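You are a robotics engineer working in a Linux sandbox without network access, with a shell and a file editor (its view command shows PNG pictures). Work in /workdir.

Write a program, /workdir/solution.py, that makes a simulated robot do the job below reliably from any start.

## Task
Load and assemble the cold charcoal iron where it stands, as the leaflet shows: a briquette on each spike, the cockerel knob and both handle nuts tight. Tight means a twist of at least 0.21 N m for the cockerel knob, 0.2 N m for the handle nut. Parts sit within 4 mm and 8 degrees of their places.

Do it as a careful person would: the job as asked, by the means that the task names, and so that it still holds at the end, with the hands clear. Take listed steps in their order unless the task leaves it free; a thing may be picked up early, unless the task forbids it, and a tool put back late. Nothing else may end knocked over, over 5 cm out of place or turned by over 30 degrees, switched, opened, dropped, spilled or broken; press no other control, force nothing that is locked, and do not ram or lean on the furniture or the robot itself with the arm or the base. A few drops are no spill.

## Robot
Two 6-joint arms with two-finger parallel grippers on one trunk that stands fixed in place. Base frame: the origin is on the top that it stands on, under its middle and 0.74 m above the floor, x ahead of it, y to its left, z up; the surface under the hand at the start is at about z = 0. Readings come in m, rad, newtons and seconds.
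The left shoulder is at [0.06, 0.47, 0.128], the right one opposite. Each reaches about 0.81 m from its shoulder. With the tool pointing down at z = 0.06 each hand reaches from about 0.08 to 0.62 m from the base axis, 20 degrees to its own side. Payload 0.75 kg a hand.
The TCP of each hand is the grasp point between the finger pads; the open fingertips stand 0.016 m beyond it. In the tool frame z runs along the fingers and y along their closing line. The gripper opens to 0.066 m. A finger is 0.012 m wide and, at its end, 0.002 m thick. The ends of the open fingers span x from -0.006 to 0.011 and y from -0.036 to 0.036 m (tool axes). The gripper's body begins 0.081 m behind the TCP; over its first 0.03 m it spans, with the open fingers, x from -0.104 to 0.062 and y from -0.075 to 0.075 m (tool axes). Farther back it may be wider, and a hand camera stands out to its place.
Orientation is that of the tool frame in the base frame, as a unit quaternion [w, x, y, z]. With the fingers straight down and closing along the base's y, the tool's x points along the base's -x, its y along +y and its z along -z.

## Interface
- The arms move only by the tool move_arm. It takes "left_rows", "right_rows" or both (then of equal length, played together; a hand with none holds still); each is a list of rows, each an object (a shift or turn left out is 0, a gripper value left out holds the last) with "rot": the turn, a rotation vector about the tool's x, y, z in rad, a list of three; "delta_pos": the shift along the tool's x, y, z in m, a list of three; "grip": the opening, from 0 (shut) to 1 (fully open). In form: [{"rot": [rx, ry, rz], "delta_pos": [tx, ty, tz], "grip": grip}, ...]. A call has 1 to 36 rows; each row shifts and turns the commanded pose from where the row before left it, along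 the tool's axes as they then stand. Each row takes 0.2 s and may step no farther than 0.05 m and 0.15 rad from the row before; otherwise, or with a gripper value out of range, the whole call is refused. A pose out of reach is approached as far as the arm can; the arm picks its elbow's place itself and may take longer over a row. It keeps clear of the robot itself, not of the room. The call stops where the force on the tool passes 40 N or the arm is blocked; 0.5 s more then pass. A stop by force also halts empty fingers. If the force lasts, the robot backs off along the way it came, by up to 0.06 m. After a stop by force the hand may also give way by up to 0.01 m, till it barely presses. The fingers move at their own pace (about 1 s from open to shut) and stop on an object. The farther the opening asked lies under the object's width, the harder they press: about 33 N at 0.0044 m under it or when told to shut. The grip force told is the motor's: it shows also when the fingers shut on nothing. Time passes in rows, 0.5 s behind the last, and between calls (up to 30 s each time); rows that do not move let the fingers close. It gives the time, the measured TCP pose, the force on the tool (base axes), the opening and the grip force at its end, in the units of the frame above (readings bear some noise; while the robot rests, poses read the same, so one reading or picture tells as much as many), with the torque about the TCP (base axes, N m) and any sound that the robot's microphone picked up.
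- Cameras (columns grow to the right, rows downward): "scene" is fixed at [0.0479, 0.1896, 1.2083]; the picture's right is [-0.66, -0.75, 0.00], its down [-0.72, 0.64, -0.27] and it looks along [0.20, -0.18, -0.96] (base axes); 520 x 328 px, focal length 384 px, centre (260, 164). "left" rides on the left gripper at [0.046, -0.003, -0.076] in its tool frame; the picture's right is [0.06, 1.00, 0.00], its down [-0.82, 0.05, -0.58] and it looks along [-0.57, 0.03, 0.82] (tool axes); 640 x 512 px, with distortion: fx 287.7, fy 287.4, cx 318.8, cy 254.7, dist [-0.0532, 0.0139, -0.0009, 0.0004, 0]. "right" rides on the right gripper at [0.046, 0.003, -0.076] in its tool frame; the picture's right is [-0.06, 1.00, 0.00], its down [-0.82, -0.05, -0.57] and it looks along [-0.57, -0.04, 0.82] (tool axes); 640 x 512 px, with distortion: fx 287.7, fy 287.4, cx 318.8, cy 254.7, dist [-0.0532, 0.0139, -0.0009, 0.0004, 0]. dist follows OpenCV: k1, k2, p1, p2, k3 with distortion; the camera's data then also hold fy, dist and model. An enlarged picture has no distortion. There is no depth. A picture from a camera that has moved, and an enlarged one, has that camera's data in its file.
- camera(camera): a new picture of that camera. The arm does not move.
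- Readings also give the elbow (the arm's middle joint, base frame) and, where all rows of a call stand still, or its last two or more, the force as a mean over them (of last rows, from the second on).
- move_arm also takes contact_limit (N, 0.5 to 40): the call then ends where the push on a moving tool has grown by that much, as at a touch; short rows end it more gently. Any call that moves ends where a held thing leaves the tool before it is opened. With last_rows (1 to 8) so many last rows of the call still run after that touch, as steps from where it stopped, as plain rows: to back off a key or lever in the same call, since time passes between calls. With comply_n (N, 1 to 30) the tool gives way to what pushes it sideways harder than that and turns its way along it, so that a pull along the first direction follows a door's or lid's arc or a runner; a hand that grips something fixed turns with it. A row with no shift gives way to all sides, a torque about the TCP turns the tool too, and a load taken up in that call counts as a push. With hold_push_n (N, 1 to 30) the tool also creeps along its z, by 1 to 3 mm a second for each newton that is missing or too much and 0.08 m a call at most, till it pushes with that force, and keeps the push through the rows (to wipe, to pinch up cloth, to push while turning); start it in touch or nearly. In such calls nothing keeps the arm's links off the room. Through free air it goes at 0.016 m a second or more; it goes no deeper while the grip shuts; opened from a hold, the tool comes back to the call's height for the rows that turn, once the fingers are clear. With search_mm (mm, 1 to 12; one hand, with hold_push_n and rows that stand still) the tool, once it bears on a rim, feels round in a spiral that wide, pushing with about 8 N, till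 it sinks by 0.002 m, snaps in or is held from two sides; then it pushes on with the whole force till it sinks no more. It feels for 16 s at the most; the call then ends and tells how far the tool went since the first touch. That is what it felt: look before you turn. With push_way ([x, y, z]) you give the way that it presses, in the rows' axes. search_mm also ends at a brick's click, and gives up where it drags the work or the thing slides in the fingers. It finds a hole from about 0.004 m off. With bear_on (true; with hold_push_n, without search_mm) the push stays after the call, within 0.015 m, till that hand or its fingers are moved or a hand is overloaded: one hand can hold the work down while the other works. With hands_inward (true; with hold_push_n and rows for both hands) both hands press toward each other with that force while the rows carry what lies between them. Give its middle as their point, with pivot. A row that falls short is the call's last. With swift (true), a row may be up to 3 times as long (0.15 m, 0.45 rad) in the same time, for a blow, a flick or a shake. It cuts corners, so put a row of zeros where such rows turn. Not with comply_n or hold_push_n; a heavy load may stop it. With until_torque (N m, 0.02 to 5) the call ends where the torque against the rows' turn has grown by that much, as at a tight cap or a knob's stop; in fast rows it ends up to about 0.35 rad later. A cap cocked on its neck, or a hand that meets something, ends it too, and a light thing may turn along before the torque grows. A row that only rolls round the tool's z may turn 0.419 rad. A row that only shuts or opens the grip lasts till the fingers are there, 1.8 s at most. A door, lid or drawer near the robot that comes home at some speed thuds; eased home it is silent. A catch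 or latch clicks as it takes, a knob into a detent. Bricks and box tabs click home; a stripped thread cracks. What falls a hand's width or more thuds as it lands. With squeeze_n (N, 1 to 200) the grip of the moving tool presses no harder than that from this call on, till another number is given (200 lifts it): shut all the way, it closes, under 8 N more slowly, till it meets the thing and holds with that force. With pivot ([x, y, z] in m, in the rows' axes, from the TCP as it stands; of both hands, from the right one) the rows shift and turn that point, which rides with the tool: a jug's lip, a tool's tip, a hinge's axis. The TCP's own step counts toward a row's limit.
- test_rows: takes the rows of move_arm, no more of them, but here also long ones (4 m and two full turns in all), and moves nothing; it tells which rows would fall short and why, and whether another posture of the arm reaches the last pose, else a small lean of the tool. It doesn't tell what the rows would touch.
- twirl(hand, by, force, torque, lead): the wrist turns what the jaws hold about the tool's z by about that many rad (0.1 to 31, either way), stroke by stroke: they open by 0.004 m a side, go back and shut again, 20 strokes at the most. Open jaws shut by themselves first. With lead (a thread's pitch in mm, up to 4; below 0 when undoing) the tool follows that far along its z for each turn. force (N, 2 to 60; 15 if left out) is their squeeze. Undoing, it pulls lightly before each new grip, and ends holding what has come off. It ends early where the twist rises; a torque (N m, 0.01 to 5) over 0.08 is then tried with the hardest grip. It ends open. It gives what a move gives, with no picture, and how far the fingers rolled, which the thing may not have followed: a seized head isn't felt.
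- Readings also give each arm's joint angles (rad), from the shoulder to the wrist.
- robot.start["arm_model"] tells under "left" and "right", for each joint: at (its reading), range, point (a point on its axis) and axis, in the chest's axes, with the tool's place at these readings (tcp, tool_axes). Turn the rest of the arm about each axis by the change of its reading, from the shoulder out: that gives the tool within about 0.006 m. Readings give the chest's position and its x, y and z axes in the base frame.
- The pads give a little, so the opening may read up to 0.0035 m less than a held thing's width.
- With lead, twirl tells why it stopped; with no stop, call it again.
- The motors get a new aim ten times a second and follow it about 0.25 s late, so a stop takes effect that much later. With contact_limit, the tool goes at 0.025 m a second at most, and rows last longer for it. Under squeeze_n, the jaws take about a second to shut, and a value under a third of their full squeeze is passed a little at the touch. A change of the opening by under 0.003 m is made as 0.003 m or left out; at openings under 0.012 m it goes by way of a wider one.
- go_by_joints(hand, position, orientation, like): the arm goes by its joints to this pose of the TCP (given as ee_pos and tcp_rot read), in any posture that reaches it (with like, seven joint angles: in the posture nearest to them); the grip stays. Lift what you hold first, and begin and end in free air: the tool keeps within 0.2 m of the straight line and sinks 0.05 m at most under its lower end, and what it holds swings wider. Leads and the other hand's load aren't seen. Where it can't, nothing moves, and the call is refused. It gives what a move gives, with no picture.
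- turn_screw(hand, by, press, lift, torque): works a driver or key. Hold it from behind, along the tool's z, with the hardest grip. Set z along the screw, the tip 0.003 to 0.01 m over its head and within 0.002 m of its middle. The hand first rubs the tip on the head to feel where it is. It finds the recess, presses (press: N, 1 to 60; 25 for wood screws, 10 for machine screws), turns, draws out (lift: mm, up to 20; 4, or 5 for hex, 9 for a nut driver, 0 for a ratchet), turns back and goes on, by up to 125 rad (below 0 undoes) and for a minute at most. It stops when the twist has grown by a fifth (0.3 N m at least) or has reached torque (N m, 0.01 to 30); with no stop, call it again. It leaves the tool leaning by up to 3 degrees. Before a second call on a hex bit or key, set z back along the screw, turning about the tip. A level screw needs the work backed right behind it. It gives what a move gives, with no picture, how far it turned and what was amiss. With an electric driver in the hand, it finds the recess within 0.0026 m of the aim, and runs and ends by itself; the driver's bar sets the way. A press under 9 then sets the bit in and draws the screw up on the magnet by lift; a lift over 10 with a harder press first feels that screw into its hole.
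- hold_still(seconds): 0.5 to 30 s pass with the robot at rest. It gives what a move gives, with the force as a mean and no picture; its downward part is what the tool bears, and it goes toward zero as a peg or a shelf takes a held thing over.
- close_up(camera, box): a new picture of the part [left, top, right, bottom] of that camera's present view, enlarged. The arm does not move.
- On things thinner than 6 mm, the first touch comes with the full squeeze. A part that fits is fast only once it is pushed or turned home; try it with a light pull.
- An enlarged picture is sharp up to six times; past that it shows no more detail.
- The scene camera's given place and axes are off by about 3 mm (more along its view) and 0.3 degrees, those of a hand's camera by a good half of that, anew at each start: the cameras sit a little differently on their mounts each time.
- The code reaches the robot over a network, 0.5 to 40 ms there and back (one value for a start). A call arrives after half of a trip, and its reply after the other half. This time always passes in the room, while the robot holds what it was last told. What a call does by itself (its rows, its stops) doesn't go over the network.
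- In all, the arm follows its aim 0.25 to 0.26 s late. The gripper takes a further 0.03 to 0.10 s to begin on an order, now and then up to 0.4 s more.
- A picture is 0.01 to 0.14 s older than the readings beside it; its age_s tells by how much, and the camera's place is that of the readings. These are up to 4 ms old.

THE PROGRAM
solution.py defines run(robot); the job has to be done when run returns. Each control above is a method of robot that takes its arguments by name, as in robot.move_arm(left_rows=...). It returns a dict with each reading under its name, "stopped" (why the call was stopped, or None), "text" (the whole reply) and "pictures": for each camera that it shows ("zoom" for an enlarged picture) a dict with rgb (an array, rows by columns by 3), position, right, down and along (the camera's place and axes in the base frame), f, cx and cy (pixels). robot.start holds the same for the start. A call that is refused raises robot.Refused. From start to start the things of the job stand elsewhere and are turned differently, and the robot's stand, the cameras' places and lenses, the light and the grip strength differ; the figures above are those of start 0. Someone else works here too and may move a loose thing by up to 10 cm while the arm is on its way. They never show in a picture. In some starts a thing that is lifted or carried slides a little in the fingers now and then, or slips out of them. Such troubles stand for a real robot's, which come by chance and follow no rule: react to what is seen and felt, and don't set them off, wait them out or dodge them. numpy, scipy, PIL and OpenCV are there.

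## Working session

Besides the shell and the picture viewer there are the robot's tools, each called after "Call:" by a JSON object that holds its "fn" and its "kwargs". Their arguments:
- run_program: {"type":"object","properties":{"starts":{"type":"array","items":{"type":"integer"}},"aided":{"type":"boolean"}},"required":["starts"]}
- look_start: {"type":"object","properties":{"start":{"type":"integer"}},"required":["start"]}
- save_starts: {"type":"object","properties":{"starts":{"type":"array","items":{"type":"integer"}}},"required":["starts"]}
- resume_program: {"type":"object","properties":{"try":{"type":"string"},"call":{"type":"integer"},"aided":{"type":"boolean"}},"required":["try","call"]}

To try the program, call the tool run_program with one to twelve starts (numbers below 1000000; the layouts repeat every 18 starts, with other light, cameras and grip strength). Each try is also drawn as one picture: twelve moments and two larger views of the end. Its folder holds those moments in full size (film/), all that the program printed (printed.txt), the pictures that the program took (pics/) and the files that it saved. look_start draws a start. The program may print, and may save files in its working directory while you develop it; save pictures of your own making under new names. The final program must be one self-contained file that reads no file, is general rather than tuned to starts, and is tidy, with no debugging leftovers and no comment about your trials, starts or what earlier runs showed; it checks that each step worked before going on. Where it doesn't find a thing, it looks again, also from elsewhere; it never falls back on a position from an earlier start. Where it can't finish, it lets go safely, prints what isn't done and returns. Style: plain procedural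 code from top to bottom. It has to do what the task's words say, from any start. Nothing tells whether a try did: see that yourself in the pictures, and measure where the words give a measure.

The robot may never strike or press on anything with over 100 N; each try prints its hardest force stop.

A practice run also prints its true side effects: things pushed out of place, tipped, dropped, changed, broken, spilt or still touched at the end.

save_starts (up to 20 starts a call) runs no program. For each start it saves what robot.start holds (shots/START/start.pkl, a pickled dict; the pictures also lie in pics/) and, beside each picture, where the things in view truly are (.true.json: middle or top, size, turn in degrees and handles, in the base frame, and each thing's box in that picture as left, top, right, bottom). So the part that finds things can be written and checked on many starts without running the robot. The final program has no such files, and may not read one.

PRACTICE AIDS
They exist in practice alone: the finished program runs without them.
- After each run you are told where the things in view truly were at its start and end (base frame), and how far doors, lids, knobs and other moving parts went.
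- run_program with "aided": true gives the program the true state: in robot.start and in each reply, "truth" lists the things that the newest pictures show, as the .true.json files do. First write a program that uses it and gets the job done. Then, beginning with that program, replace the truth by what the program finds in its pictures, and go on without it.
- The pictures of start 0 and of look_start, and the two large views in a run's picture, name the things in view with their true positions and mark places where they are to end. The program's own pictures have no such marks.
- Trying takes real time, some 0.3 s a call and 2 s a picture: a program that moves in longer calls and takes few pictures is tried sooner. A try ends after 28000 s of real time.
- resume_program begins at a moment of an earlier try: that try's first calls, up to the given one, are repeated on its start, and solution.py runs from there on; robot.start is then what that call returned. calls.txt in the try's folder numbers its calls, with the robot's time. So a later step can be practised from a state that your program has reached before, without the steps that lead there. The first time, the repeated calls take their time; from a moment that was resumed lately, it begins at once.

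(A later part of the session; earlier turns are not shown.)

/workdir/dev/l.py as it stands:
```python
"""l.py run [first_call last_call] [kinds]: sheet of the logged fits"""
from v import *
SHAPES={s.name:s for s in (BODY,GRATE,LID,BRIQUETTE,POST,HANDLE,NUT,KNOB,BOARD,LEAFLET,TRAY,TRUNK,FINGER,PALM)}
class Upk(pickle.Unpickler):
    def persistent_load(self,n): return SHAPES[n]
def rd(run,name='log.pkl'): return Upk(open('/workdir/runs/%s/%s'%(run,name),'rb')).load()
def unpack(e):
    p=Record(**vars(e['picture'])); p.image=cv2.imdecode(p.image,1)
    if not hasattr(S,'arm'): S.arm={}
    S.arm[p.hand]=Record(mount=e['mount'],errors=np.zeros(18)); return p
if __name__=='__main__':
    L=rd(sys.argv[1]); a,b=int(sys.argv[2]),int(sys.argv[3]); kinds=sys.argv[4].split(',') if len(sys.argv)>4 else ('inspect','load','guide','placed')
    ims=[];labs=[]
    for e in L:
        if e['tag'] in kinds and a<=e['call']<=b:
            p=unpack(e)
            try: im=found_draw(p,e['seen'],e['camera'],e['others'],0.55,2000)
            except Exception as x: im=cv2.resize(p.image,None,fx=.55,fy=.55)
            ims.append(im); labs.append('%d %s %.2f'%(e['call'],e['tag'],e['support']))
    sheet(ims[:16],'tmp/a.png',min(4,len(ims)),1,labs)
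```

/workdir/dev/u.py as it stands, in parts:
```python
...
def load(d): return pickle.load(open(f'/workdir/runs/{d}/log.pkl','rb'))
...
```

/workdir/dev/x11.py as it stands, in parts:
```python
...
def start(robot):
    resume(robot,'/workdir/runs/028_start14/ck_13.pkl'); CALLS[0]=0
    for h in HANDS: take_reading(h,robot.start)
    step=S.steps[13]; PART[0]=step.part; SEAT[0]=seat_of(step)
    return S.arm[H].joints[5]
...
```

```bash
cd /workdir && cat src/80_handle.py src/85_screw.py
```

```text
# ---------------------------------------------------------------- handling the parts

SQUEEZE = {"briquette": 18}  # N; all else gets the full squeeze
PAD = np.array([0, 0, 10 * MM])
# The ways that a part may slide in the fingers.
SLIDES = [pose(PAD) @ spin(axis, angle * DEG) @ pose(-PAD) for axis, angles in ((EY, (6, 14, 25)), (EZ, (7,)))
          for angle in np.r_[angles, np.negative(angles)]] + [pose(way * 5 * MM) for way in (EX, -EX, EZ, -EZ)]


def in_view(*left_out):
    """The things that may hide another."""
    return obstacles(S.board, *left_out)


def differ(shape, one, other):
    """How far apart two poses of a part are: in place, and in turn where that can be told."""
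    if shape in (POST, NUT, KNOB):
        return norm(one[:3, 3] - other[:3, 3]), angle_between(one[:3, 2], other[:3, 2])
    return norm(one[:3, 3] - other[:3, 3]), norm(change_to(one, other)[3:])


def inspect(hand, part):
    """Measure a part's pose from where the hand is. Tells whether the part is still there."""
    picture = look(hand, carry(part.frame, part.shape.corners))
    views, others = [(picture, camera_of(picture))], in_view(part)
    seen = fit(part.shape, part.frame, views, spread((4, 4, 2), 6), others, 4 * MM)
    if seen.support < 0.85:
        seen = search([part], picture, views[0][1], 12 * MM, others)[0]
        seen = fit(part.shape, seen.frame, views, spread((3, 3, 3), 10), others)
    upright = pose(seen.frame[:3, 3], at_ease(seen))
    if differ(part.shape, seen.frame, upright)[1] < 20 * DEG and is_level(seen.frame[:3, 3], part.shape.radius):
        level = fit(part.shape, upright, views, spread(2, (0.1, 0.1, 4)), others)
        seen = level if level.support > seen.support - 0.03 else seen
    NOTE("inspect", part, seen, part.frame, picture)
    if seen.support > 0.8:
        part.frame = seen.frame
    return seen.support > 0.8


def check_load(hand, width):
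    """Measure how the hand holds its part, which may have slid."""
    arm, load = S.arm[hand], S.arm[hand].load
    if not -7 * MM < arm.width - width < 4 * MM:
        raise Trouble("the " + load.shape.name + " is not in the fingers")
    tool = tool_now(hand)
    picture = look(hand, carry(tool @ load.frame, load.shape.corners))
    views = [(picture, camera_on(hand, ORIGIN))]
    others = [thing(other.shape, inverse(tool) @ other.frame) for other in in_view(load.part)]
    seen = fit(load.shape, load.frame, views, spread((2.5, 0.7, 2.5), (1, 4, 3)), others)
    for _ in range(4):
        slid = [fit(load.shape, slide @ seen.frame, views, spread((4, 1, 4), (3, 5, 5)), others, 4 * MM + 0.03 * load.shape.radius)
                for slide in SLIDES if seen.support < 0.87]
        seen = max([seen] + slid, key=lambda other: other.length * (other.support - 0.5))
    NOTE("load", load, seen, load.frame, picture)
    if seen.support < 0.75:
        raise Trouble("the " + load.shape.name + " sits oddly in the fingers")
    load.frame = seen.frame


def rise(hand, height, **options):
    """Go straight up, as far as the arm reaches."""
    start = tool_now(hand)
    path = line(hand, start, shifted(start, EZ * height), 0.012)
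    reached = [joints for joints in path if joints[2] > JOINT_LOW[2]]
    if len(reached) < len(path):
        reached += sweep(hand, (reached or [S.arm[hand].joints])[-1], raised(hand, S.arm[hand].joints, start[2, 3] + height))
    return follow(hand, reached, **options)


def take(move):
    """Look at the part from close by, grip it and lift it clear. Gives False if it lies otherwise than planned."""
    hand, part, arm = move.hand, move.part, S.arm[move.hand]
    use(hand)
    travel(hand, shifted(move.tool, EZ * HOVER), move.opening)
    planned = part.frame
    if not inspect(hand, part):
        forget(part)
        raise Trouble("the " + part.shape.name + " is not where it was")
    shift, twist = differ(part.shape, planned, part.frame)
    tool = part.frame @ inverse(move.held)
    if shift > 6 * MM or twist > 6 * DEG or strain(hand, tool, 0) == np.inf:
        return False
    settle(hand, shifted(tool, EZ * 25 * MM), PAD, tolerance=1 * MM, rise=20 * MM, tries=2)
    carefully(move_straight(hand, tool, 0.008))
    miss = settle(hand, tool, PAD, tolerance=0.6 * MM, rise=1.2 * MM, tries=4)
    if norm(miss) > 4 * MM:
        raise Trouble("the fingers do not get to the " + part.shape.name)
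    set_grip(hand, 0, squeeze_n=SQUEEZE.get(part.shape.name, 200))
    off = change_to(move.held, inverse(tool_now(hand)) @ part.frame)
    arm.load = Record(shape=part.shape, frame=shifted(move.held, off[:3] * [1, 0, 1]), part=part, taken_at=tool_now(hand))
    NOTE("grip", part, miss, off, arm.width)
    height = 25 * MM
    while height < 0.12 and gap([thing(part.shape, shifted(part.frame, EZ * height))], in_view(part), 6 * MM) < 2 * MM:
        height += 10 * MM
    carefully(rise(hand, height + 10 * MM))
    check_load(hand, move.grip.width)
    return True


def let_go(hand, width, height=HOVER):
    arm = S.arm[hand]
    set_grip(hand, min(width, FULL_OPENING))
    arm.load = None
    rise(hand, height)


def replanned(move):
    """The move, adapted to how the part is truly held."""
    held = S.arm[move.hand].load.frame
    shift, twist = differ(move.part.shape, held, move.held)
    if shift > 4 * MM or twist > 4 * DEG:
        other = best_move(move.part, [Record(**{**vars(move), "held": held, "cost": 0.0})], move.goals_of, move.lift)
        if other:
            move.goal, move.held = other.goal, held
        elif move.final or twist > 10 * DEG:
            raise Trouble("the " + move.part.shape.name + " has slid too far in the fingers")
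    return move


def put_down(move):
    """Set the part on the table, for a new grip."""
    hand, part, load = move.hand, move.part, S.arm[move.hand].load
    travel(hand, shifted(replanned(move).goal, EZ * HOVER) @ inverse(move.held))
    check_load(hand, move.grip.width)
    tool = replanned(move).goal @ inverse(move.held)
    tool = resting(part.shape, move.goal[:3, 3], (tool @ load.frame)[:3, :3]).frame @ inverse(load.frame)
    carefully(move_straight(hand, shifted(tool, EZ * 6 * MM)))
    carefully(move_straight(hand, shifted(tool, -EZ * 2 * MM), 0.003, touching=True))
    frame = tool_now(hand) @ load.frame
    NOTE("down", part, change_to(tool, tool_now(hand)))
    part.frame = resting(part.shape, frame[:3, 3], at_ease(thing(part.shape, frame))).frame
    let_go(hand, move.grip.width + 9 * MM)


def iron_things():
    return [S.body] + [part for part in S.parts if part.placed]


def iron_top():
    return max(carry(item.frame, item.shape.corners)[:, 2].max() for item in iron_things())


def iron_face():
    """What shows best where the iron stands: its lid once that is on, else its body."""
    return next((item for item in iron_things() if item.shape is LID), S.body)


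def move_iron(change):
    """Note that the iron has slid on the table, with all that is on it."""
    after = levelled(change @ S.body.frame, S.body.frame[2, 3]) @ inverse(S.body.frame)
    for item in iron_things():
        item.frame = after @ item.frame


def in_the_way(hand, tool, *left_out):
    """What may hide the iron from a hand at this pose."""
    load = S.arm[hand].load
    return in_view(*left_out, load and load.part) + ([thing(load.shape, tool @ load.frame)] if load else [])


def shown_length(hand, tool, item):
    """How much of a thing's edges the hand's camera would see from this pose."""
    lens, arm = S.arm[hand].lens, S.arm[hand]
    picture = Record(hand=hand, image=lens["rgb"], f=lens["f"], centre=np.array([lens["cx"], lens["cy"]]), width=arm.width)
    return visible_edges(item.shape, item.frame, picture, camera_on(hand, tool), in_the_way(hand, tool, item))[2].sum()


def check_iron(move):
    """Look at the iron from above a part's place. Gives how its pose, as this hand sees it, differs from the known one."""
    hand, face = move.hand, iron_face()
    height = max(move.lift, iron_top() + 7 * MM - lowest(thing(move.part.shape, move.goal)))
    tool = shifted(move.goal, EZ * height) @ inverse(move.held)
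    if shown_length(hand, tool, face) < 0.15:
        beside = [shifted(tool, np.r_[offset, 0.04]) for offset in circle(0.08, corners=8)]
        tool = max([tool] + [other for other in beside if strain(hand, other, 0) < np.inf],
                   key=lambda other: shown_length(hand, other, face))
    travel(hand, tool)
    picture = look(hand, carry(face.frame, face.shape.corners))
    camera = camera_of(picture)
    doubt = seen_from(camera, face.frame, 0.7, 0.2) + spread((1.5, 1.5, 0), (0, 0, 0.7))
    seen = fit(face.shape, face.frame, [(picture, camera)], doubt, in_the_way(hand, tool_now(hand), face))
    NOTE("guide", face, seen, face.frame, picture)
    if seen.support < 0.8 and seen.length > 0.1:
        rise(hand, 0.08)
        S.iron_in_doubt = not find_iron([look(hand)])
        raise Trouble("the iron is not where it was")
    change = seen.frame @ inverse(face.frame)
    move_iron(change)
    return change


def seat_of(step):
    """Where a step's part belongs, going by where its guide has come to sit."""
    for earlier in S.steps:
        if earlier.shape is step.guide:
            return earlier.part.frame @ inverse(earlier.seat) @ step.seat
    return S.body.frame @ step.seat


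def lower(hand, target):
    """Go down to a pose, once more with a deeper aim if the arm stays a little short of it."""
    carefully(move_straight(hand, target, 0.006, touching=True))
    if 2 * MM < tool_now(hand)[2, 3] - target[2, 3] < 8 * MM:
        carefully(move_straight(hand, shifted(target, -EZ * 2 * MM), 0.006, touching=True))


def swing_down(hand, tip, height):
    """Lower a point of the tool to a height by the shoulder alone, which keeps it best in line."""
    arm = S.arm[hand]
    carefully(follow(hand, np.linspace(arm.joints, swung(hand, arm.joints, tip, height), 4)[1:], touching=True))
    if carry(tool_now(hand), tip)[2] - height > 3 * MM:
        carefully(follow(hand, [swung(hand, arm.joints, tip, height - 2 * MM)], touching=True))


def is_down(move, height, watched):
    """Whether the held part has come down to a height. A watched one is seen not to have caught and tipped."""
    load = S.arm[move.hand].load
    before = load.frame
    if watched:
        check_load(move.hand, move.grip.width)
    tipped = angle_between(before[:3, 2], load.frame[:3, 2]) * load.shape.radius > 3.5 * MM
    return (tool_now(move.hand) @ load.frame)[2, 3] < height and not tipped


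def insert(move, step):
    """Lower the part over its spike, pins or rods. Gives the seat's pose as this hand sees it."""
    hand, part, load = move.hand, move.part, S.arm[move.hand].load
    correction = check_iron(replanned(move))
    travel(hand, shifted(correction @ move.goal, EZ * move.lift) @ inverse(move.held))
    large = part.shape.radius > 50 * MM
    for aside in np.array([(0, 0, 0), (0, 0, 0), (0, 0, 0), (1.5, 0, 0), (-1.5, 0, 0), (0, 1.5, 0), (0, -1.5, 0)]) * MM:
        check_load(hand, move.grip.width)
        seat = correction @ replanned(move).goal
        tool = shifted(seat, aside) @ inverse(load.frame)
        tip = carry(load.frame, EZ * part.shape.corners[:, 2].min() * np.sign(seat[2, 2]))
        carefully(move_straight(hand, shifted(tool, EZ * (step.depth + 6 * MM)), 0.008))
        miss = settle(hand, shifted(tool, EZ * step.depth), tip, part.shape.radius * large, rise=3.5 * MM, above=6 * MM)
        swing_down(hand, tip, carry(tool, tip)[2] + step.depth - (7 if step.torque else 8) * MM)
        NOTE("entry", part, miss, carry(tool_now(hand), tip) - carry(tool, tip) - EZ * step.depth)
        if is_down(move, seat[2, 3] + step.depth - 3 * MM, large or step.torque > 0):
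            if step.torque:
                return seat
            lower(hand, shifted(tool, -EZ * 1 * MM))
            NOTE("seat", part, change_to(tool, tool_now(hand)))
            if is_down(move, seat[2, 3] + 4 * MM, large):
                return seat
        carefully(move_straight(hand, shifted(tool, EZ * (step.depth + 9 * MM)), 0.006))
    S.iron_in_doubt = True
    raise Trouble("the " + part.shape.name + " does not go in")


def sits(part, seat):
    misses = [differ(part.shape, seat @ same, part.frame) for same in SAME[part.shape.name]]
    return any(shift < 3.5 * MM and twist < 6.5 * DEG for shift, twist in misses)


def check_seat(hand, part, seat):
    """Look at a part that was let go in its place. Tells whether it sits there."""
    picture = look(hand, carry(seat, part.shape.corners))
    seen = fit(part.shape, seat, [(picture, camera_of(picture))], spread((2, 2, 1), (1.5, 1.5, 3)), in_view(part))
    NOTE("placed", part, seen, seat, picture)
    part.frame = seen.frame
    return seen.support > 0.75 and sits(part, seat)


# ---------------------------------------------------------------- screwing

STROKE_OPENING = 34 * MM
PAD_MIDDLE = 1.5 * MM  # along the tool's x
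WRIST_FRICTION = 0.03  # N m of the twist that the wrist tells


def roll_to(hand, angle, **options):
    joints = S.arm[hand].joints
    return follow(hand, sweep(hand, joints, np.r_[joints[:5], angle]), **options)


def around(hand, part, place):
    """The tool's pose for turning a part that is at this place, with the roll that the tool has now."""
    tool = tool_now(hand)
    return tool_pose(place + GRIPS[part.shape.name][0].frame[:3, 3], np.arctan2(-tool[1, 0], -tool[0, 0])) @ pose(-EX * PAD_MIDDLE)


def stroke_ends(hand, tool, others):
    """The roll readings at which a tightening stroke begins and ends, with the open hand clear of the others."""
    roll, ends = joints_for(hand, tool)[5], []
    for step in (-0.05, 0.05):
        angle = 0.0
        while abs(angle) < 1.7 and abs(roll + SIDE[hand] * (angle + step)) < JOINT_HIGH[5] - 0.1 and \
                gap(hand_things(tool @ spin(EZ, angle + step), STROKE_OPENING), others, 3 * MM) > 2.5 * MM:
            angle += step
        ends.append(roll + SIDE[hand] * angle)
    return ends


def check_on_stud(hand, part):
    """Measure where a part is on its stud, between the open fingers."""
    picture = look(hand, carry(part.frame, part.shape.corners))
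    views, doubt = [(picture, camera_of(picture))], spread((1.5, 1.5, 2), (0.5, 0.5, 10))
    seen = fit(part.shape, part.frame, views, doubt, in_view(part))
    if seen.support < 0.85:
        seen = max([seen] + [fit(part.shape, shifted(part.frame @ other, EZ * height * MM), views, doubt, in_view(part))
                             for other in turns_about(EZ, 20 if part.shape is KNOB else 360) for height in (0, -3)], key=merit)
    NOTE("inspect", part, seen, part.frame, picture)
    if seen.support < 0.7:
        raise Trouble("the " + part.shape.name + " is not seen on its stud")
    part.frame = levelled(seen.frame, seen.frame[2, 3])


def tighten(hand, wanted, last):
    """Grip hard and turn on in small steps, up to the wanted twist. The fingers may slip over a rib
    before they hold best, but must not wander off the part. Gives the twist that the part has borne."""
    arm = S.arm[hand]
    set_grip(hand, 0, squeeze_n=200)
    start, place, twists, borne = arm.joints[5], tool_now(hand)[:3, 3], [0.0], 0.0
    for angle in np.arange(0.03, min(0.55, abs(last - start)), 0.022):
        reply = roll_to(hand, start + SIDE[hand] * angle, touching=True, relaxed=len(twists) == 1, rest=2)
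        carefully(reply)
        twists.append(-read_pose(reply, hand)[:3, 2] @ reply[hand + "_wrist_torque"] - WRIST_FRICTION)
        borne = max(borne, sum(twists[-2:]) / 2)
        if borne > wanted or norm(tool_now(hand)[:3, 3] - place) > 3 * MM:
            break
    NOTE("tighten", str(np.round(twists, 2).tolist()), change_to(pose(place), tool_now(hand))[:3] @ tool_now(hand)[:3, :3], "%.1f" % reply[hand + "_grip_force"])
    return borne


def centre_on(hand, part, seat):
    """Bring the open fingers round a part on its stud, a little low, as it will sink."""
    place = np.r_[part.frame[:2, 3], max(part.frame[2, 3] - 1 * MM, seat[2, 3] + 0.5 * MM)]
    settle(hand, around(hand, part, place), PAD, tolerance=0.7 * MM, rise=2 * MM, tries=4)


def screw_down(hand, step, seat):
    """With the fingers round a part that sits on its stud: run it down stroke by stroke, and tighten it."""
    arm, part = S.arm[hand], step.part
    first, last = stroke_ends(hand, around(hand, part, seat[:3, 3] + EZ * 2 * MM), obstacles(part))
    if abs(last - first) < 0.5:
        raise Trouble("there is no room to turn the " + part.shape.name)
    turns, next_look, heights, twists, is_home = 0.0, 0.0, [], [], False
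    while turns < step.depth / MM + 4 and len(twists) < 8:
        before = arm.joints[5]
        if is_home:
            twists.append(tighten(hand, step.torque + 0.1, last))
            step.twist, resists = max(step.twist, twists[-1]), twists[-1] > 0.08
        else:
            set_grip(hand, 0, squeeze_n=22)
            resists = roll_to(hand, last, touching=True, until_torque=0.1)["stopped"]
            part.frame = part.frame @ spin(EZ, -abs(arm.joints[5] - before))
        turns += abs(arm.joints[5] - before) / (2 * np.pi)
        set_grip(hand, STROKE_OPENING)
        if step.twist > step.torque + (0.08 if len(twists) < 3 else 0.06):
            break
        if resists or is_home:
            centre_on(hand, part, seat)
        if not is_home or abs(last - arm.joints[5]) < 0.5:
            roll_to(hand, first)
        if resists or is_home or turns > next_look:
            check_on_stud(hand, part)
            centre_on(hand, part, seat)
            height = part.frame[2, 3] - seat[2, 3]
            NOTE("turns %.2f" % turns, height)
            heights.append((turns, height))
            stays = any(turns - then > 1.9 and earlier - height < 0.5 * MM for then, earlier in heights)
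            if stays and height > 3 * MM:
                raise Trouble("the " + part.shape.name + " does not go down its thread")
            next_look, is_home = turns + 0.8, height < 3 * MM and bool(resists or stays)
    rise(hand, 30 * MM)


def screw_again(step):
    """Take hold of a part that is on its stud but not yet tight, and go on with it."""
    part = step.part
    picks = picks_of(part, part.frame, 0, hands_for(step), 8 * MM)
    if not picks:
        raise Trouble("there is no way to the " + step.name)
    hand, tool = picks[0].hand, picks[0].tool
    use(hand)
    travel(hand, shifted(tool, EZ * 12 * MM), STROKE_OPENING)
    if not inspect(hand, part) or norm((part.frame - seat_of(step))[:2, 3]) > 5 * MM:
        step.part = None
        forget(part)
        raise Trouble("the " + step.name + " is not on its stud")
    settle(hand, around(hand, part, part.frame[:3, 3] + EZ * 12 * MM), PAD, tolerance=0.7 * MM, rise=4 * MM, tries=3)
    carefully(move_straight(hand, around(hand, part, part.frame[:3, 3]), 0.006))
    settle(hand, around(hand, part, part.frame[:3, 3]), PAD, tolerance=0.7 * MM, rise=2 * MM, tries=4)
    screw_down(hand, step, seat_of(step))
```

```bash
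cd /workdir && cat src/88_recover.py src/90_main.py dev/xlib.py dev/xf.py dev/te.py
```

```text
# ---------------------------------------------------------------- when something is not as expected

def pictures_from(hand, tool):
    """A wide picture and enlarged ones from this pose; none if the arm cannot get there."""
    try:
        use(hand)
        travel(hand, tool, FULL_OPENING)
    except Trouble:
        return []
    return [look(hand)] + details(hand)


def views_around(place, count):
    """Hands and poses that look at a place from above, from different sides."""
    views = sorted(((strain(hand, tool, 0) + 2 * (not S.busy[hand]), yaw, hand, tool) for hand in HANDS
                    for yaw in range(-90, 91, 30) for pitch in (-10, 10, 25)
                    for tool in [viewpoint(np.r_[place[:2], 0.02], yaw * DEG, pitch * DEG, 0, 0.3)]), key=lambda view: view[0])
    chosen = []
    for cost, yaw, hand, tool in views:
        if cost < np.inf and len(chosen) < count and all(abs(yaw - other[0]) > 45 for other in chosen) and is_free(hand, tool):
            chosen.append((yaw, hand, tool))
    return [(hand, tool) for _, hand, tool in chosen]


def find_iron(pictures):
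    """Fit the iron anew, and search for it if it has been moved. Tells whether it was seen."""
    face = iron_face()
    views, others = views_of(face, pictures), [item for item in iron_things() if item is not face]
    held = [thing(arm.load.shape, tool_now(hand) @ arm.load.frame) for hand, arm in S.arm.items() if arm.load]
    doubt = spread((10, 10, 0.3), (0.1, 0.1, 5))
    best = fit(face.shape, face.frame, views, doubt, others + held, 4 * MM)
    for picture in [picture for picture in pictures if best.support < 0.8 and picture.f < 1.2 * S.arm[picture.hand].lens["f"]]:
        guesses = [thing(face.shape, face.frame @ spin(EZ, yaw * DEG)) for yaw in range(-45, 46, 5)]
        for seen in search(guesses, picture, camera_of(picture), 0.12, held, 3 * MM)[:3]:
            for reach in (8 * MM, 3 * MM):
                moved = [thing(item.shape, seen.frame @ inverse(face.frame) @ item.frame) for item in others]
                seen = fit(face.shape, seen.frame, views_of(seen, pictures), doubt, moved + held, reach)
            best = max(best, seen, key=merit)
    NOTE("iron", change_to(face.frame, best.frame), "%.2f" % best.support, best.length)
    if best.support > 0.8 and best.length > 0.3:
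        move_iron(best.frame @ inverse(face.frame))
    return best.support > 0.8 and best.length > 0.3


def confirm(pictures):
    """Forget the loose parts that these pictures do not show where they were."""
    for part in [part for part in S.parts if not part.placed]:
        seen = fit(part.shape, part.frame, views_of(part, pictures), spread(3, 5), in_view(part))
        if seen.support < 0.7 and seen.length > 3 * part.shape.radius:
            NOTE("forget", part, part.frame[:3, 3], "%.2f" % seen.support)
            forget(part)


def look_again(place):
    """Bring what is known of the table up to date: look around a place, if one is given,
    then at all of it from other sides."""
    rounds = [[] if place is None else views_around(place, 2)] + [[(hand, tool_pose(spot, yaw * DEG, pitch * DEG)) for hand in HANDS
                                          for spot, pitch in OVERVIEWS[hand]] for yaw in (20, -35, 50)]
    for index, views in enumerate(rounds):
        pictures = [picture for hand, tool in views for picture in pictures_from(hand, tool)]
        if index or pictures and norm(place[:2] - S.body.frame[:2, 3]) < 0.15:
            S.iron_in_doubt = not find_iron(pictures) and S.iron_in_doubt
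        confirm(pictures)
        for least_support in (0.84, 0.77)[:index + 1]:
            detect(pictures, least_support)
        NOTE("looked", index, str([(shape.name, missing(shape)) for shape, _ in STOCK if missing(shape)]))
        if not S.iron_in_doubt and not any(missing(shape) for shape, _ in STOCK):
            return


def get_clear(hand):
    """Bring a hand up into free air, empty. What it holds is set down where it was taken. Gives where that part may be."""
    arm, load = S.arm[hand], S.arm[hand].load
    place = tool_now(hand)[:3, 3]
    if load:
        follow(hand, [arm.joints], rest=5)
        if arm.width < 4 * MM:
            arm.load = None
    elif arm.width < STROKE_OPENING - 2 * MM and any(part.placed and norm(part.frame[:3, 3] - place) < 0.03 for part in S.parts):
        set_grip(hand, arm.width + 7 * MM)
    bottom = min(lowest(item) for item in hand_things(tool_now(hand), arm.width, arm.load))
    if bottom < iron_top() + 5 * MM:
        rise(hand, iron_top() + 15 * MM - bottom)
    if arm.load:
        tool = shifted(load.taken_at, EZ * max(ground_at(load.taken_at[:3, 3]) - lowest(thing(load.shape, load.taken_at @ load.frame)), 0))
        travel(hand, shifted(tool, EZ * HOVER))
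        move_straight(hand, tool, 0.004, touching=True)
        let_go(hand, arm.width + 8 * MM)
        place = tool[:3, 3]
    if load:
        forget(load.part)
    return place


# ---------------------------------------------------------------- the job

def make_step(name, shape, place, depth, guide, torque=0.0):
    """A part's seat in the body's frame, how far above it the part first meets what guides it, and its twist."""
    return Record(name=name, shape=shape, seat=pose(np.array(place, float) * MM), depth=depth * MM, guide=guide,
                  torque=torque, twist=0.0, part=None)


def make_steps():
    lid_top, ends = RIM_HEIGHT + LID_TOP, list(zip(("rear", "front"), RODS))
    return ([make_step("grate", GRATE, (0.7, 0, FLOOR_HEIGHT), 48, BODY)]
            + [make_step(f"briquette {index + 1}", BRIQUETTE, (*spike, FLOOR_HEIGHT + GRATE_TOP + 21), 19, GRATE)
               for index, spike in enumerate(SPIKES)]
            + [make_step("lid", LID, (0, 0, RIM_HEIGHT), 15, BODY),
               make_step("cockerel knob", KNOB, (*STUD, lid_top + 8), 12, BODY, 0.21)]
            + [make_step(end + " post", POST, (*rod, lid_top + 27.5), 92, LID) for end, rod in ends]
            + [make_step("handle", HANDLE, (0, 0, lid_top + 65), 37, LID)]
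            + [make_step(end + " nut", NUT, (*rod, lid_top + 83), 17, LID, 0.2) for end, rod in ends])


def is_done(step):
    return step.part is not None and (not step.torque or step.twist > step.torque + 0.015)


def advance(step):
    """Make one move towards a step's end."""
    if step.part:
        screw_again(step)
        return
    for part in loose(step.shape):
        if not step.torque and sits(part, seat_of(step)):
            step.part, part.placed = part, True
            return
    move = next_move(step)
    NOTE("move", move)
    hand, part = move.hand, move.part
    if not take(move):
        return
    if not move.final:
        put_down(move)
        return
    seat = insert(move, step)
    if step.torque:
        part.frame = tool_now(hand) @ S.arm[hand].load.frame
        step.part, part.placed, S.arm[hand].load = part, True, None
        screw_down(hand, step, seat)
        return
    let_go(hand, move.grip.width + 7 * MM)
    if not check_seat(hand, part, seat):
        raise Trouble("the " + part.shape.name + " does not sit right")
    step.part, part.placed = part, True


def do_step(step):
    """Move after move till the step is done. After any trouble, get clear and look at the table again."""
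    troubles = 0
    for _ in range(20):
        try:
            advance(step)
        except Trouble as trouble:
            print(f"{step.name}: {trouble}")
            NOTE("TROUBLE", str(trouble))
            troubles += 1
            if troubles > 5:
                break
            look_again(get_clear(next(hand for hand in HANDS if S.busy[hand])))
        if is_done(step):
            return
    raise Trouble("the " + step.name + " could not be fitted")


def review(steps):
    """Look the iron over from two sides. Gives those of these steps whose parts are not in their places."""
    pictures = [picture for hand, tool in views_around(S.body.frame[:3, 3], 2) for picture in pictures_from(hand, tool)]
    find_iron(pictures)
    amiss = []
    for step in steps:
        part = step.part
        seen = fit(part.shape, part.frame, views_of(part, pictures), spread((2, 2, 0.5), (2, 2, 5)), in_view(part))
        NOTE("review", step.name, change_to(seat_of(step), seen.frame)[:3], "%.2f" % seen.support, seen.length)
        if seen.length > 3 * part.shape.radius and (seen.support < 0.6 or not sits(seen, seat_of(step))):
            part.frame = seen.frame
            amiss.append(step)
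    return amiss


def assemble():
    survey()
    if any(missing(shape) for shape, _ in STOCK):
        look_again(None)
    filling = [step for step in S.steps if step.shape is BRIQUETTE]
    for step in S.steps:
        for other in review(filling) if step.shape is LID else ():
            other.part.placed, other.part = False, None
            do_step(other)
        do_step(step)
        SAVE(step)
    for step in review([step for step in S.steps if step.shape not in (GRATE, BRIQUETTE)]):
        step.part = None


def run(robot):
    begin(robot)
    S.steps = make_steps()
    try:
        assemble()
    except (Trouble, robot.Refused) as trouble:
        print("Giving up:", trouble)
    for hand in [hand for hand in HANDS if S.busy[hand] and S.landmarks]:
        try:
            get_clear(hand)
            park(hand)
        except (Trouble, robot.Refused) as trouble:
            print(f"The {hand} hand stays where it is:", trouble)
    undone = [step.name for step in S.steps if not is_done(step)]
    print("Not done: " + ", ".join(undone) if undone else "The iron is loaded and assembled.")
    for step in S.steps:
        if step.twist:
            print(f"{step.name}: tightened with {step.twist:.2f} N m")


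import pickle, time, os
np.set_printoptions(precision=1, suppress=True, linewidth=200)
LOG=[]; CALLS=[0]; TAG=['']
SHAPES={s.name:s for s in (BODY,GRATE,LID,BRIQUETTE,POST,HANDLE,NUT,KNOB,BOARD,LEAFLET,TRAY,TRUNK,FINGER,PALM)}
class Pk(pickle.Pickler):
    def persistent_id(self,o):
        if type(o) is Record and SHAPES.get(getattr(o,'name',None)) is o: return o.name
class Upk(pickle.Unpickler):
    def persistent_load(self,n): return SHAPES[n]
def dump():
    with open('log.pkl','wb') as f: Pk(f).dump(LOG)
def DEBUG(*a): pass
def dm(c): return np.r_[c[:3]*1000,c[3:]/DEG]
def say(*a): print('[%d]'%CALLS[0],*a)
def detail(*a):
    with open('detail.txt','a') as f: print('[%d]'%CALLS[0],*a,file=f)
def NOTE(kind,*a):
    if kind in('inspect','load','guide','placed'):
        t,seen,prior,p=a; hand=p.hand
        ok,jp=cv2.imencode('.jpg',p.image,[1,93])
        tool=true_tool(hand,p.joints); ref=inverse(tool) if kind=='load' else ORIGIN
        skip=[getattr(t,'part',t)]; ld=S.arm[hand].load
        oth=[thing(o.shape,ref@o.frame) for o in in_view(*skip,ld and ld.part)]+([thing(ld.shape,tool@ld.frame)] if ld and kind=='guide' else [])
        LOG.append(dict(tag=kind,call=CALLS[0],picture=Record(**{**vars(p),'image':jp}),camera=ref@camera_of(p),mount=camera_on(hand,ORIGIN),seen=thing(t.shape,seen.frame),prior=prior,support=seen.support,others=oth))
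        detail(kind,t.shape.name,dm(change_to(prior,seen.frame)),'sup %.2f len %.0f'%(seen.support,seen.length*1000))
    elif kind=='move':
        m=a[0]; detail('MOVE',m.part.shape.name,m.hand,'pitch',m.grip.pitch,'cost %.1f'%m.cost,(m.part.frame[:3,3]*1000).round(),'tilt %.0f'%(angle_between(m.part.frame[:3,2],EZ)/DEG),'FINAL' if m.final else '-> %s tilt %.0f'%((m.goal[:2,3]*1000).round(),angle_between(m.goal[:3,2],EZ)/DEG))
    else:
        detail(kind,*[dm(x) if getattr(x,'shape',0)==(6,) else x*1000 if isinstance(x,np.ndarray) else round(x*1000,1) if isinstance(x,float) else x.shape.name if isinstance(x,Record) else x for x in a])
class Proxy:
    def __init__(s,r): s._r=r; s.start=r.start; s.Refused=r.Refused
    def __getattr__(s,n):
        def call(*a,**k):
            CALLS[0]+=1; r=getattr(s._r,n)(*a,**k)
            if r.get('stopped'): detail('STOPPED',n,r['stopped'])
            if n=='twirl': detail('twirl',k,r['text'][:r['text'].find('left_ee_pos')][-400:])
            if r.get('sound'): detail('SOUND',r['sound'])
            return r
        return call
def save(name):
    with open('ck_%s.pkl'%name,'wb') as f: Pk(f).dump((CALLS[0],{k:v for k,v in vars(S).items() if k!='robot'}))
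    detail('checkpoint',name)
def resume(robot,path):
    CALLS[0],st=Upk(open(path,'rb')).load()
    for k,v in st.items(): setattr(S,k,v)
    S.robot=Proxy(robot)
_follow=follow
def follow(hand,path,touching=False,**k):
    arm=S.arm[hand]; a=arm.joints.copy(); l=arm.lead.copy(); r=_follow(hand,path,touching,**k)
    LOG.append(dict(tag='follow',call=CALLS[0],hand=hand,start=a,lead=l,path=np.array(path),end=arm.joints.copy(),touching=touching,load=arm.load and arm.load.shape.name,stopped=r['stopped'],force=r[hand+'_wrist_force'],torque=r[hand+'_wrist_torque'],width=arm.width))
    return r
_run=run; T0=[0]
def SAVE(step): save([s is step for s in S.steps].index(True))
_survey=survey
def survey():
    _survey(); save('s'); detail('missing',[(s.name,missing(s)) for s,_ in STOCK if missing(s)])
_pf=pictures_from
def pictures_from(hand,tool):
    P=_pf(hand,tool)
    for p in P: LOG.append(dict(tag='view',call=CALLS[0],picture=Record(**{**vars(p),'image':cv2.imencode('.jpg',p.image,[1,93])[1]})))
    return P
_la=look_again
def look_again(place):
    save('l%d'%CALLS[0]); detail('look again at',None if place is None else place*1000); _la(place)
def run(robot):
    t=time.time()
    try: _run(Proxy(robot))
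    finally: dump(); detail('real %.0f s, cpu %.0f s'%(time.time()-t,time.process_time()))
from l import *
from td import load_pics
import sol
def pics(run):
    n,st=rd(run,'ck_s.pkl')
    for k,v in st.items(): setattr(S,k,v)
    P=[]
    calls=[int(l.split()[0]) for l in open('runs/%s/calls.txt'%run) if 'close_up' in l]
    for k,f in zip(calls,sorted(glob.glob('runs/%s/pics/*_zoom.json'%run),key=lambda f:int(f.split('/')[-1].split('_')[0]))):
        if k>n: break
        d=json.load(open(f)); d['rgb']=cv2.imread(f[:-4]+'png')[...,::-1].copy(); d['k']=k; P.append(d)
    P.sort(key=lambda d:d['k']); out=[]; h='right'; wide=[]
    for i,d in enumerate(P):
        if i+3<len(P) and all(P[i+j]['k']==d['k']+j for j in (1,2,3)) and d['f']<400:
            h='right' if len(wide)<5 else 'left'; S.arm[h].width=0.066
            g=[make_picture(h,x) for x in P[i:i+4]]; wide.append(g[0]); out+=g
    return wide,out
if __name__=='__main__':
    ims=[]
    for run in sys.argv[1:]:
        wide,P=pics(run); guess=S.body.frame@pose(np.array([-502,55,-8])*MM)
        t=thing(TRAY,guess); V=[p for p in wide if p.hand=='left']
        for p in V: ims.append(cv2.resize(draw(p,[t]),None,fx=.5,fy=.5))
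    sheet(ims,'tmp/a.png',4,1,['']*len(ims))
```

```bash
cd /workdir && cat dev/l.py dev/t30.py && ls runs | tail -30 && python - <<'E'
import json,glob
for f in sorted(glob.glob('shots/*/pics/*scene.true.json'))[:18]:
    d=json.load(open(f))
    L=d if isinstance(d,list) else d.get('things',d)
    print(f.split('/')[1],[(t.get('name'),t.get('middle',t.get('top')),t.get('turn')) for t in L if any(k in t.get('name','') for k in ('tray','leaflet','board','body','shirt'))])
E
```

```text
"""l.py run [first_call last_call] [kinds]: sheet of the logged fits"""
from v import *
SHAPES={s.name:s for s in (BODY,GRATE,LID,BRIQUETTE,POST,HANDLE,NUT,KNOB,BOARD,LEAFLET,TRAY,TRUNK,FINGER,PALM)}
class Upk(pickle.Unpickler):
    def persistent_load(self,n): return SHAPES[n]
def rd(run,name='log.pkl'): return Upk(open('/workdir/runs/%s/%s'%(run,name),'rb')).load()
def unpack(e):
    p=Record(**vars(e['picture'])); p.image=cv2.imdecode(p.image,1)
    if not hasattr(S,'arm'): S.arm={}
    S.arm[p.hand]=Record(mount=e['mount'],errors=np.zeros(18)); return p
if __name__=='__main__':
    L=rd(sys.argv[1]); a,b=int(sys.argv[2]),int(sys.argv[3]); kinds=sys.argv[4].split(',') if len(sys.argv)>4 else ('inspect','load','guide','placed')
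    ims=[];labs=[]
    for e in L:
        if e['tag'] in kinds and a<=e['call']<=b:
            p=unpack(e)
            try: im=found_draw(p,e['seen'],e['camera'],e['others'],0.55,2000)
            except Exception as x: im=cv2.resize(p.image,None,fx=.55,fy=.55)
            ims.append(im); labs.append('%d %s %.2f'%(e['call'],e['tag'],e['support']))
    sheet(ims[:16],'tmp/a.png',min(4,len(ims)),1,labs)
from v import *
def sim(k):
    world(k); S.steps=make_steps(); out=[]; t0=time.time()
    for step in S.steps:
        for n in range(6):
            try: m=next_move(step)
            except Trouble as e: out.append('FAIL %s %s'%(step.name,e)); print(k,out); return
            if m.final:
                m.part.frame=m.goal; m.part.placed=True; step.part=m.part; out.append('%s:%s%d(%.0f)'%(step.name[:2]+step.name[-2:],m.hand[0],m.grip.pitch,m.cost)); break
            m.part.frame=resting(m.part.shape,m.goal[:3,3],at_ease(thing(m.part.shape,m.goal))).frame; out.append('*%s%d'%(m.hand[0],m.grip.pitch))
    print(k,' '.join(out),'%.0fs'%(time.time()-t0))
for k in sys.argv[1:]: sim(int(k))
019_start0
020_start0
021_start0
022_start0
022_start1
022_start2
023_start1
024_start1
025_start4
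026_start4
027_start4
028_start0
028_start1
028_start10
028_start14
028_start4
028_start8
029_start14
030_start20
030_start21
030_start23
030_start24
030_start25
030_start27
030_start29
030_start30
030_start31
030_start33
030_start34
030_start35
0 [('teal t-shirt', None, None), ('washing tray', None, None)]
1 [('charcoal iron body', None, None), ('beige work board', None, None)]
10 [('charcoal iron body', None, None), ('beige work board', None, None)]
11 [('charcoal iron body', None, None), ('beige work board', None, None)]
12 [('charcoal iron body', None, None), ('beige work board', None, None)]
13 [('charcoal iron body', None, None), ('beige work board', None, None)]
14 [('charcoal iron body', None, None), ('beige work board', None, None)]
15 [('teal t-shirt', None, None), ('washing tray', None, None)]
16 [('teal t-shirt', None, None), ('washing tray', None, None)]
17 [('teal t-shirt', None, None), ('washing tray', None, None)]
2 [('charcoal iron body', None, None), ('beige work board', None, None)]
3 [('charcoal iron body', None, None), ('beige work board', None, None)]
4 [('teal t-shirt', None, None), ('washing tray', None, None)]
5 [('charcoal iron body', None, None), ('beige work board', None, None), ('leaflet', None, None)]
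6 [('teal t-shirt', None, None), ('washing tray', None, None)]
7 [('charcoal iron body', None, None), ('beige work board', None, None)]
8 [('charcoal iron body', None, None), ('beige work board', None, None)]
9 [('teal t-shirt', None, None), ('washing tray', None, None)]
```

```bash
cd /workdir && cat dev/v.py | head -80; python - <<'E'
import json,glob
for f in sorted(glob.glob('shots/*/pics/*.true.json')):
    d=json.load(open(f))
    L=d if isinstance(d,list) else d.get('things',d)
    for t in L:
        if 'tray' in t.get('name',''): print(f,{k:v for k,v in t.items() if k!='box'})
E
```

```text
import sys; sys.path.insert(0,'/workdir/dev')
import subprocess; subprocess.run('cd /workdir; cat src/*.py > dev/sol.py',shell=True)
from sol import *
import sol, pickle, json, glob, time
from u import load, sheet, plot
np.set_printoptions(precision=2,suppress=True,linewidth=200)
def setup(start):
    S0=pickle.load(open(f'/workdir/shots/{start%18}/start.pkl','rb'))
    S.arm={h:Record(errors=np.zeros(18),mount=inverse(read_pose(S0,h))@camera_pose(S0['pictures'][h]),width=0.066) for h in HANDS}
    return S0
def pic(e):
    if 'picture' in e: return e['picture']
    S.arm[e['hand']].width=e.get('width',0.066); d=e['pic']
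    if 'dist' in d:
        K=np.array([[d['f'],0,d['cx']-.5],[0,d['fy'],d['cy']-.5],[0,0,1]]); K2=K.copy(); K2[1,1]=d['f']
        d=dict(d,rgb=cv2.undistort(d['rgb'],K,np.array(d['dist']),None,K2))
    p=make_picture(e['hand'],d); return p
def draw(p,things,camera=None,s=1,others=(),gamma=1.0,im=None,col=(0,255,0),crop=False):
    camera=camera_of(p) if camera is None else camera
    if im is None: im=cv2.resize((255*(p.image/255.)**gamma).astype(np.uint8),None,fx=s,fy=s,interpolation=cv2.INTER_CUBIC)
    al=[]
    for t in things:
        P,A,Ln,_=visible_edges(t.shape,t.frame,p,camera,[o for o in list(things)+list(others) if o is not t])
        uv=(pixels(p,camera,P)+0.5)*s-0.5; al.append(uv)
        for u,v in uv: cv2.circle(im,(int(round(u*16)),int(round(v*16))),14,col,-1,cv2.LINE_AA,4)
    if crop and len(np.vstack(al)):
        al=np.vstack(al); a=np.maximum(al.min(0)-25,0).astype(int); b=(al.max(0)+25).astype(int); im=im[a[1]:b[1],a[0]:b[0]]
    return im
def show(fr): return '%s %s'%(fr[:3,3]*1000,Rotation.from_matrix(fr[:3,:3]).as_euler('ZYX',degrees=True))
def restore(path):
    L=pickle.load(open(path,'rb'))
    st=[e for e in L if e['tag']=='state'][-1]['state']
    for k,v in st.items(): setattr(S,k,v)
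    canon(st)
    return L
def canon(st):
    sh={s.name:s for s in (BODY,GRATE,LID,BRIQUETTE,POST,HANDLE,NUT,KNOB,BOARD,LEAFLET,TRAY,TRUNK)}
    for t in list(S.fixtures)+list(S.parts)+list(S.landmarks): t.shape=sh[t.shape.name]
def world(start):
    L=restore('runs/012_start%s/log.pkl'%start)
    st=pickle.load(open('tmp/world%s.pkl'%start,'rb'))
    for k,v in st.items(): setattr(S,k,v)
    canon(st); return L
def found_draw(p,t,camera=None,others=(),s=3,pad=12):
    camera=camera_of(p) if camera is None else camera
    P,A,Ln,K=visible_edges(t.shape,t.frame,p,camera,others)
    off,st,pix=measure_edges(p,camera,P,A,K,0.8*MM)
    f=np.minimum(2*(st*np.exp(-0.5*(off/max(0.24*MM,0.8*pix))**2)).sum(1),1)
    uv=pixels(p,camera,P); a=np.maximum(uv.min(0)-pad,0).astype(int); b=(uv.max(0)+pad).astype(int)
    s=s if s<20 else s/(b-a).max()
    im=cv2.resize(p.image[a[1]:b[1],a[0]:b[0]],None,fx=s,fy=s,interpolation=cv2.INTER_CUBIC)
    for (u,v),q in zip((uv-a+0.5)*s-0.5,f): cv2.circle(im,(int(u*16),int(v*16)),20,(0,255,0) if q>0.6 else (255,0,255),-1,cv2.LINE_AA,4)
    return im
shots/0/pics/000_left.true.json {'name': 'washing tray', 'centre': [0.38, 0.462, 0.03], 'size': [0.218, 0.29, 0.06], 'yaw': -90.0, 'tilt': 0, 'foot_top_z': [0.0, 0.06]}
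shots/0/pics/000_right.true.json {'name': 'washing tray', 'centre': [0.38, 0.462, 0.03], 'size': [0.218, 0.29, 0.06], 'yaw': -90.0, 'tilt': 0, 'foot_top_z': [0.0, 0.06]}
shots/0/pics/000_scene.true.json {'name': 'washing tray', 'centre': [0.38, 0.462, 0.03], 'size': [0.218, 0.29, 0.06], 'yaw': -90.0, 'tilt': 0, 'foot_top_z': [0.0, 0.06]}
shots/15/pics/000_left.true.json {'name': 'washing tray', 'centre': [0.38, 0.462, 0.03], 'size': [0.218, 0.29, 0.06], 'yaw': -90.0, 'tilt': 0, 'foot_top_z': [0.0, 0.06]}
shots/15/pics/000_right.true.json {'name': 'washing tray', 'centre': [0.38, 0.462, 0.03], 'size': [0.218, 0.29, 0.06], 'yaw': -90.0, 'tilt': 0, 'foot_top_z': [0.0, 0.06]}
shots/15/pics/000_scene.true.json {'name': 'washing tray', 'centre': [0.38, 0.462, 0.03], 'size': [0.218, 0.29, 0.06], 'yaw': -90.0, 'tilt': 0, 'foot_top_z': [0.0, 0.06]}
shots/16/pics/000_left.true.json {'name': 'washing tray', 'centre': [0.38, 0.462, 0.03], 'size': [0.218, 0.29, 0.06], 'yaw': -90.0, 'tilt': 0, 'foot_top_z': [0.0, 0.06]}
shots/16/pics/000_right.true.json {'name': 'washing tray', 'centre': [0.38, 0.462, 0.03], 'size': [0.218, 0.29, 0.06], 'yaw': -90.0, 'tilt': 0, 'foot_top_z': [0.0, 0.06]}
shots/16/pics/000_scene.true.json {'name': 'washing tray', 'centre': [0.38, 0.462, 0.03], 'size': [0.218, 0.29, 0.06], 'yaw': -90.0, 'tilt': 0, 'foot_top_z': [0.0, 0.06]}
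shots/17/pics/000_left.true.json {'name': 'washing tray', 'centre': [0.38, 0.462, 0.03], 'size': [0.218, 0.29, 0.06], 'yaw': -90.0, 'tilt': 0, 'foot_top_z': [0.0, 0.06]}
shots/17/pics/000_right.true.json {'name': 'washing tray', 'centre': [0.38, 0.462, 0.03], 'size': [0.218, 0.29, 0.06], 'yaw': -90.0, 'tilt': 0, 'foot_top_z': [0.0, 0.06]}
shots/17/pics/000_scene.true.json {'name': 'washing tray', 'centre': [0.38, 0.462, 0.03], 'size': [0.218, 0.29, 0.06], 'yaw': -90.0, 'tilt': 0, 'foot_top_z': [0.0, 0.06]}
shots/4/pics/000_left.true.json {'name': 'washing tray', 'centre': [0.38, 0.462, 0.03], 'size': [0.218, 0.29, 0.06], 'yaw': -90.0, 'tilt': 0, 'foot_top_z': [0.0, 0.06]}
shots/4/pics/000_right.true.json {'name': 'washing tray', 'centre': [0.38, 0.462, 0.03], 'size': [0.218, 0.29, 0.06], 'yaw': -90.0, 'tilt': 0, 'foot_top_z': [0.0, 0.06]}
shots/4/pics/000_scene.true.json {'name': 'washing tray', 'centre': [0.38, 0.462, 0.03], 'size': [0.218, 0.29, 0.06], 'yaw': -90.0, 'tilt': 0, 'foot_top_z': [0.0, 0.06]}
shots/6/pics/000_left.true.json {'name': 'washing tray', 'centre': [0.38, 0.462, 0.03], 'size': [0.218, 0.29, 0.06], 'yaw': -90.0, 'tilt': 0, 'foot_top_z': [0.0, 0.06]}
shots/6/pics/000_right.true.json {'name': 'washing tray', 'centre': [0.38, 0.462, 0.03], 'size': [0.218, 0.29, 0.06], 'yaw': -90.0, 'tilt': 0, 'foot_top_z': [0.0, 0.06]}
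shots/6/pics/000_scene.true.json {'name': 'washing tray', 'centre': [0.38, 0.462, 0.03], 'size': [0.218, 0.29, 0.06], 'yaw': -90.0, 'tilt': 0, 'foot_top_z': [0.0, 0.06]}
shots/9/pics/000_left.true.json {'name': 'washing tray', 'centre': [0.38, 0.462, 0.03], 'size': [0.218, 0.29, 0.06], 'yaw': -90.0, 'tilt': 0, 'foot_top_z': [0.0, 0.06]}
shots/9/pics/000_right.true.json {'name': 'washing tray', 'centre': [0.38, 0.462, 0.03], 'size': [0.218, 0.29, 0.06], 'yaw': -90.0, 'tilt': 0, 'foot_top_z': [0.0, 0.06]}
shots/9/pics/000_scene.true.json {'name': 'washing tray', 'centre': [0.38, 0.462, 0.03], 'size': [0.218, 0.29, 0.06], 'yaw': -90.0, 'tilt': 0, 'foot_top_z': [0.0, 0.06]}
```

View /workdir/start0/pics/000_scene.png

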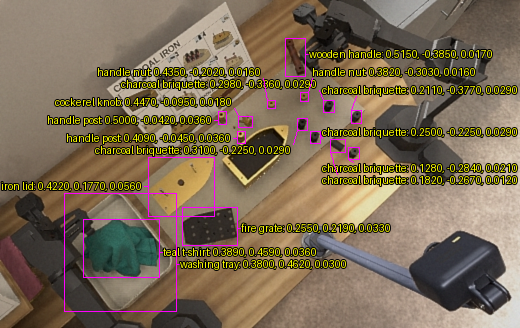

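```bash
cd /workdir && python - <<'E'
import cv2,numpy as np,pickle
ims=[]
for k in range(18):
    d=pickle.load(open(f'shots/{k}/start.pkl','rb'))
    im=cv2.resize(d['pictures']['scene']['rgb'][...,::-1],None,fx=.62,fy=.62,interpolation=cv2.INTER_AREA); cv2.putText(im,str(k),(5,20),0,.7,(0,255,0),2); ims.append(im)
ims+=[ims[0]*0]*2
cv2.imwrite('tmp/a.png',np.vstack([np.hstack(ims[i:i+5]) for i in range(0,20,5)]))
E
```

```text
(no output)
```

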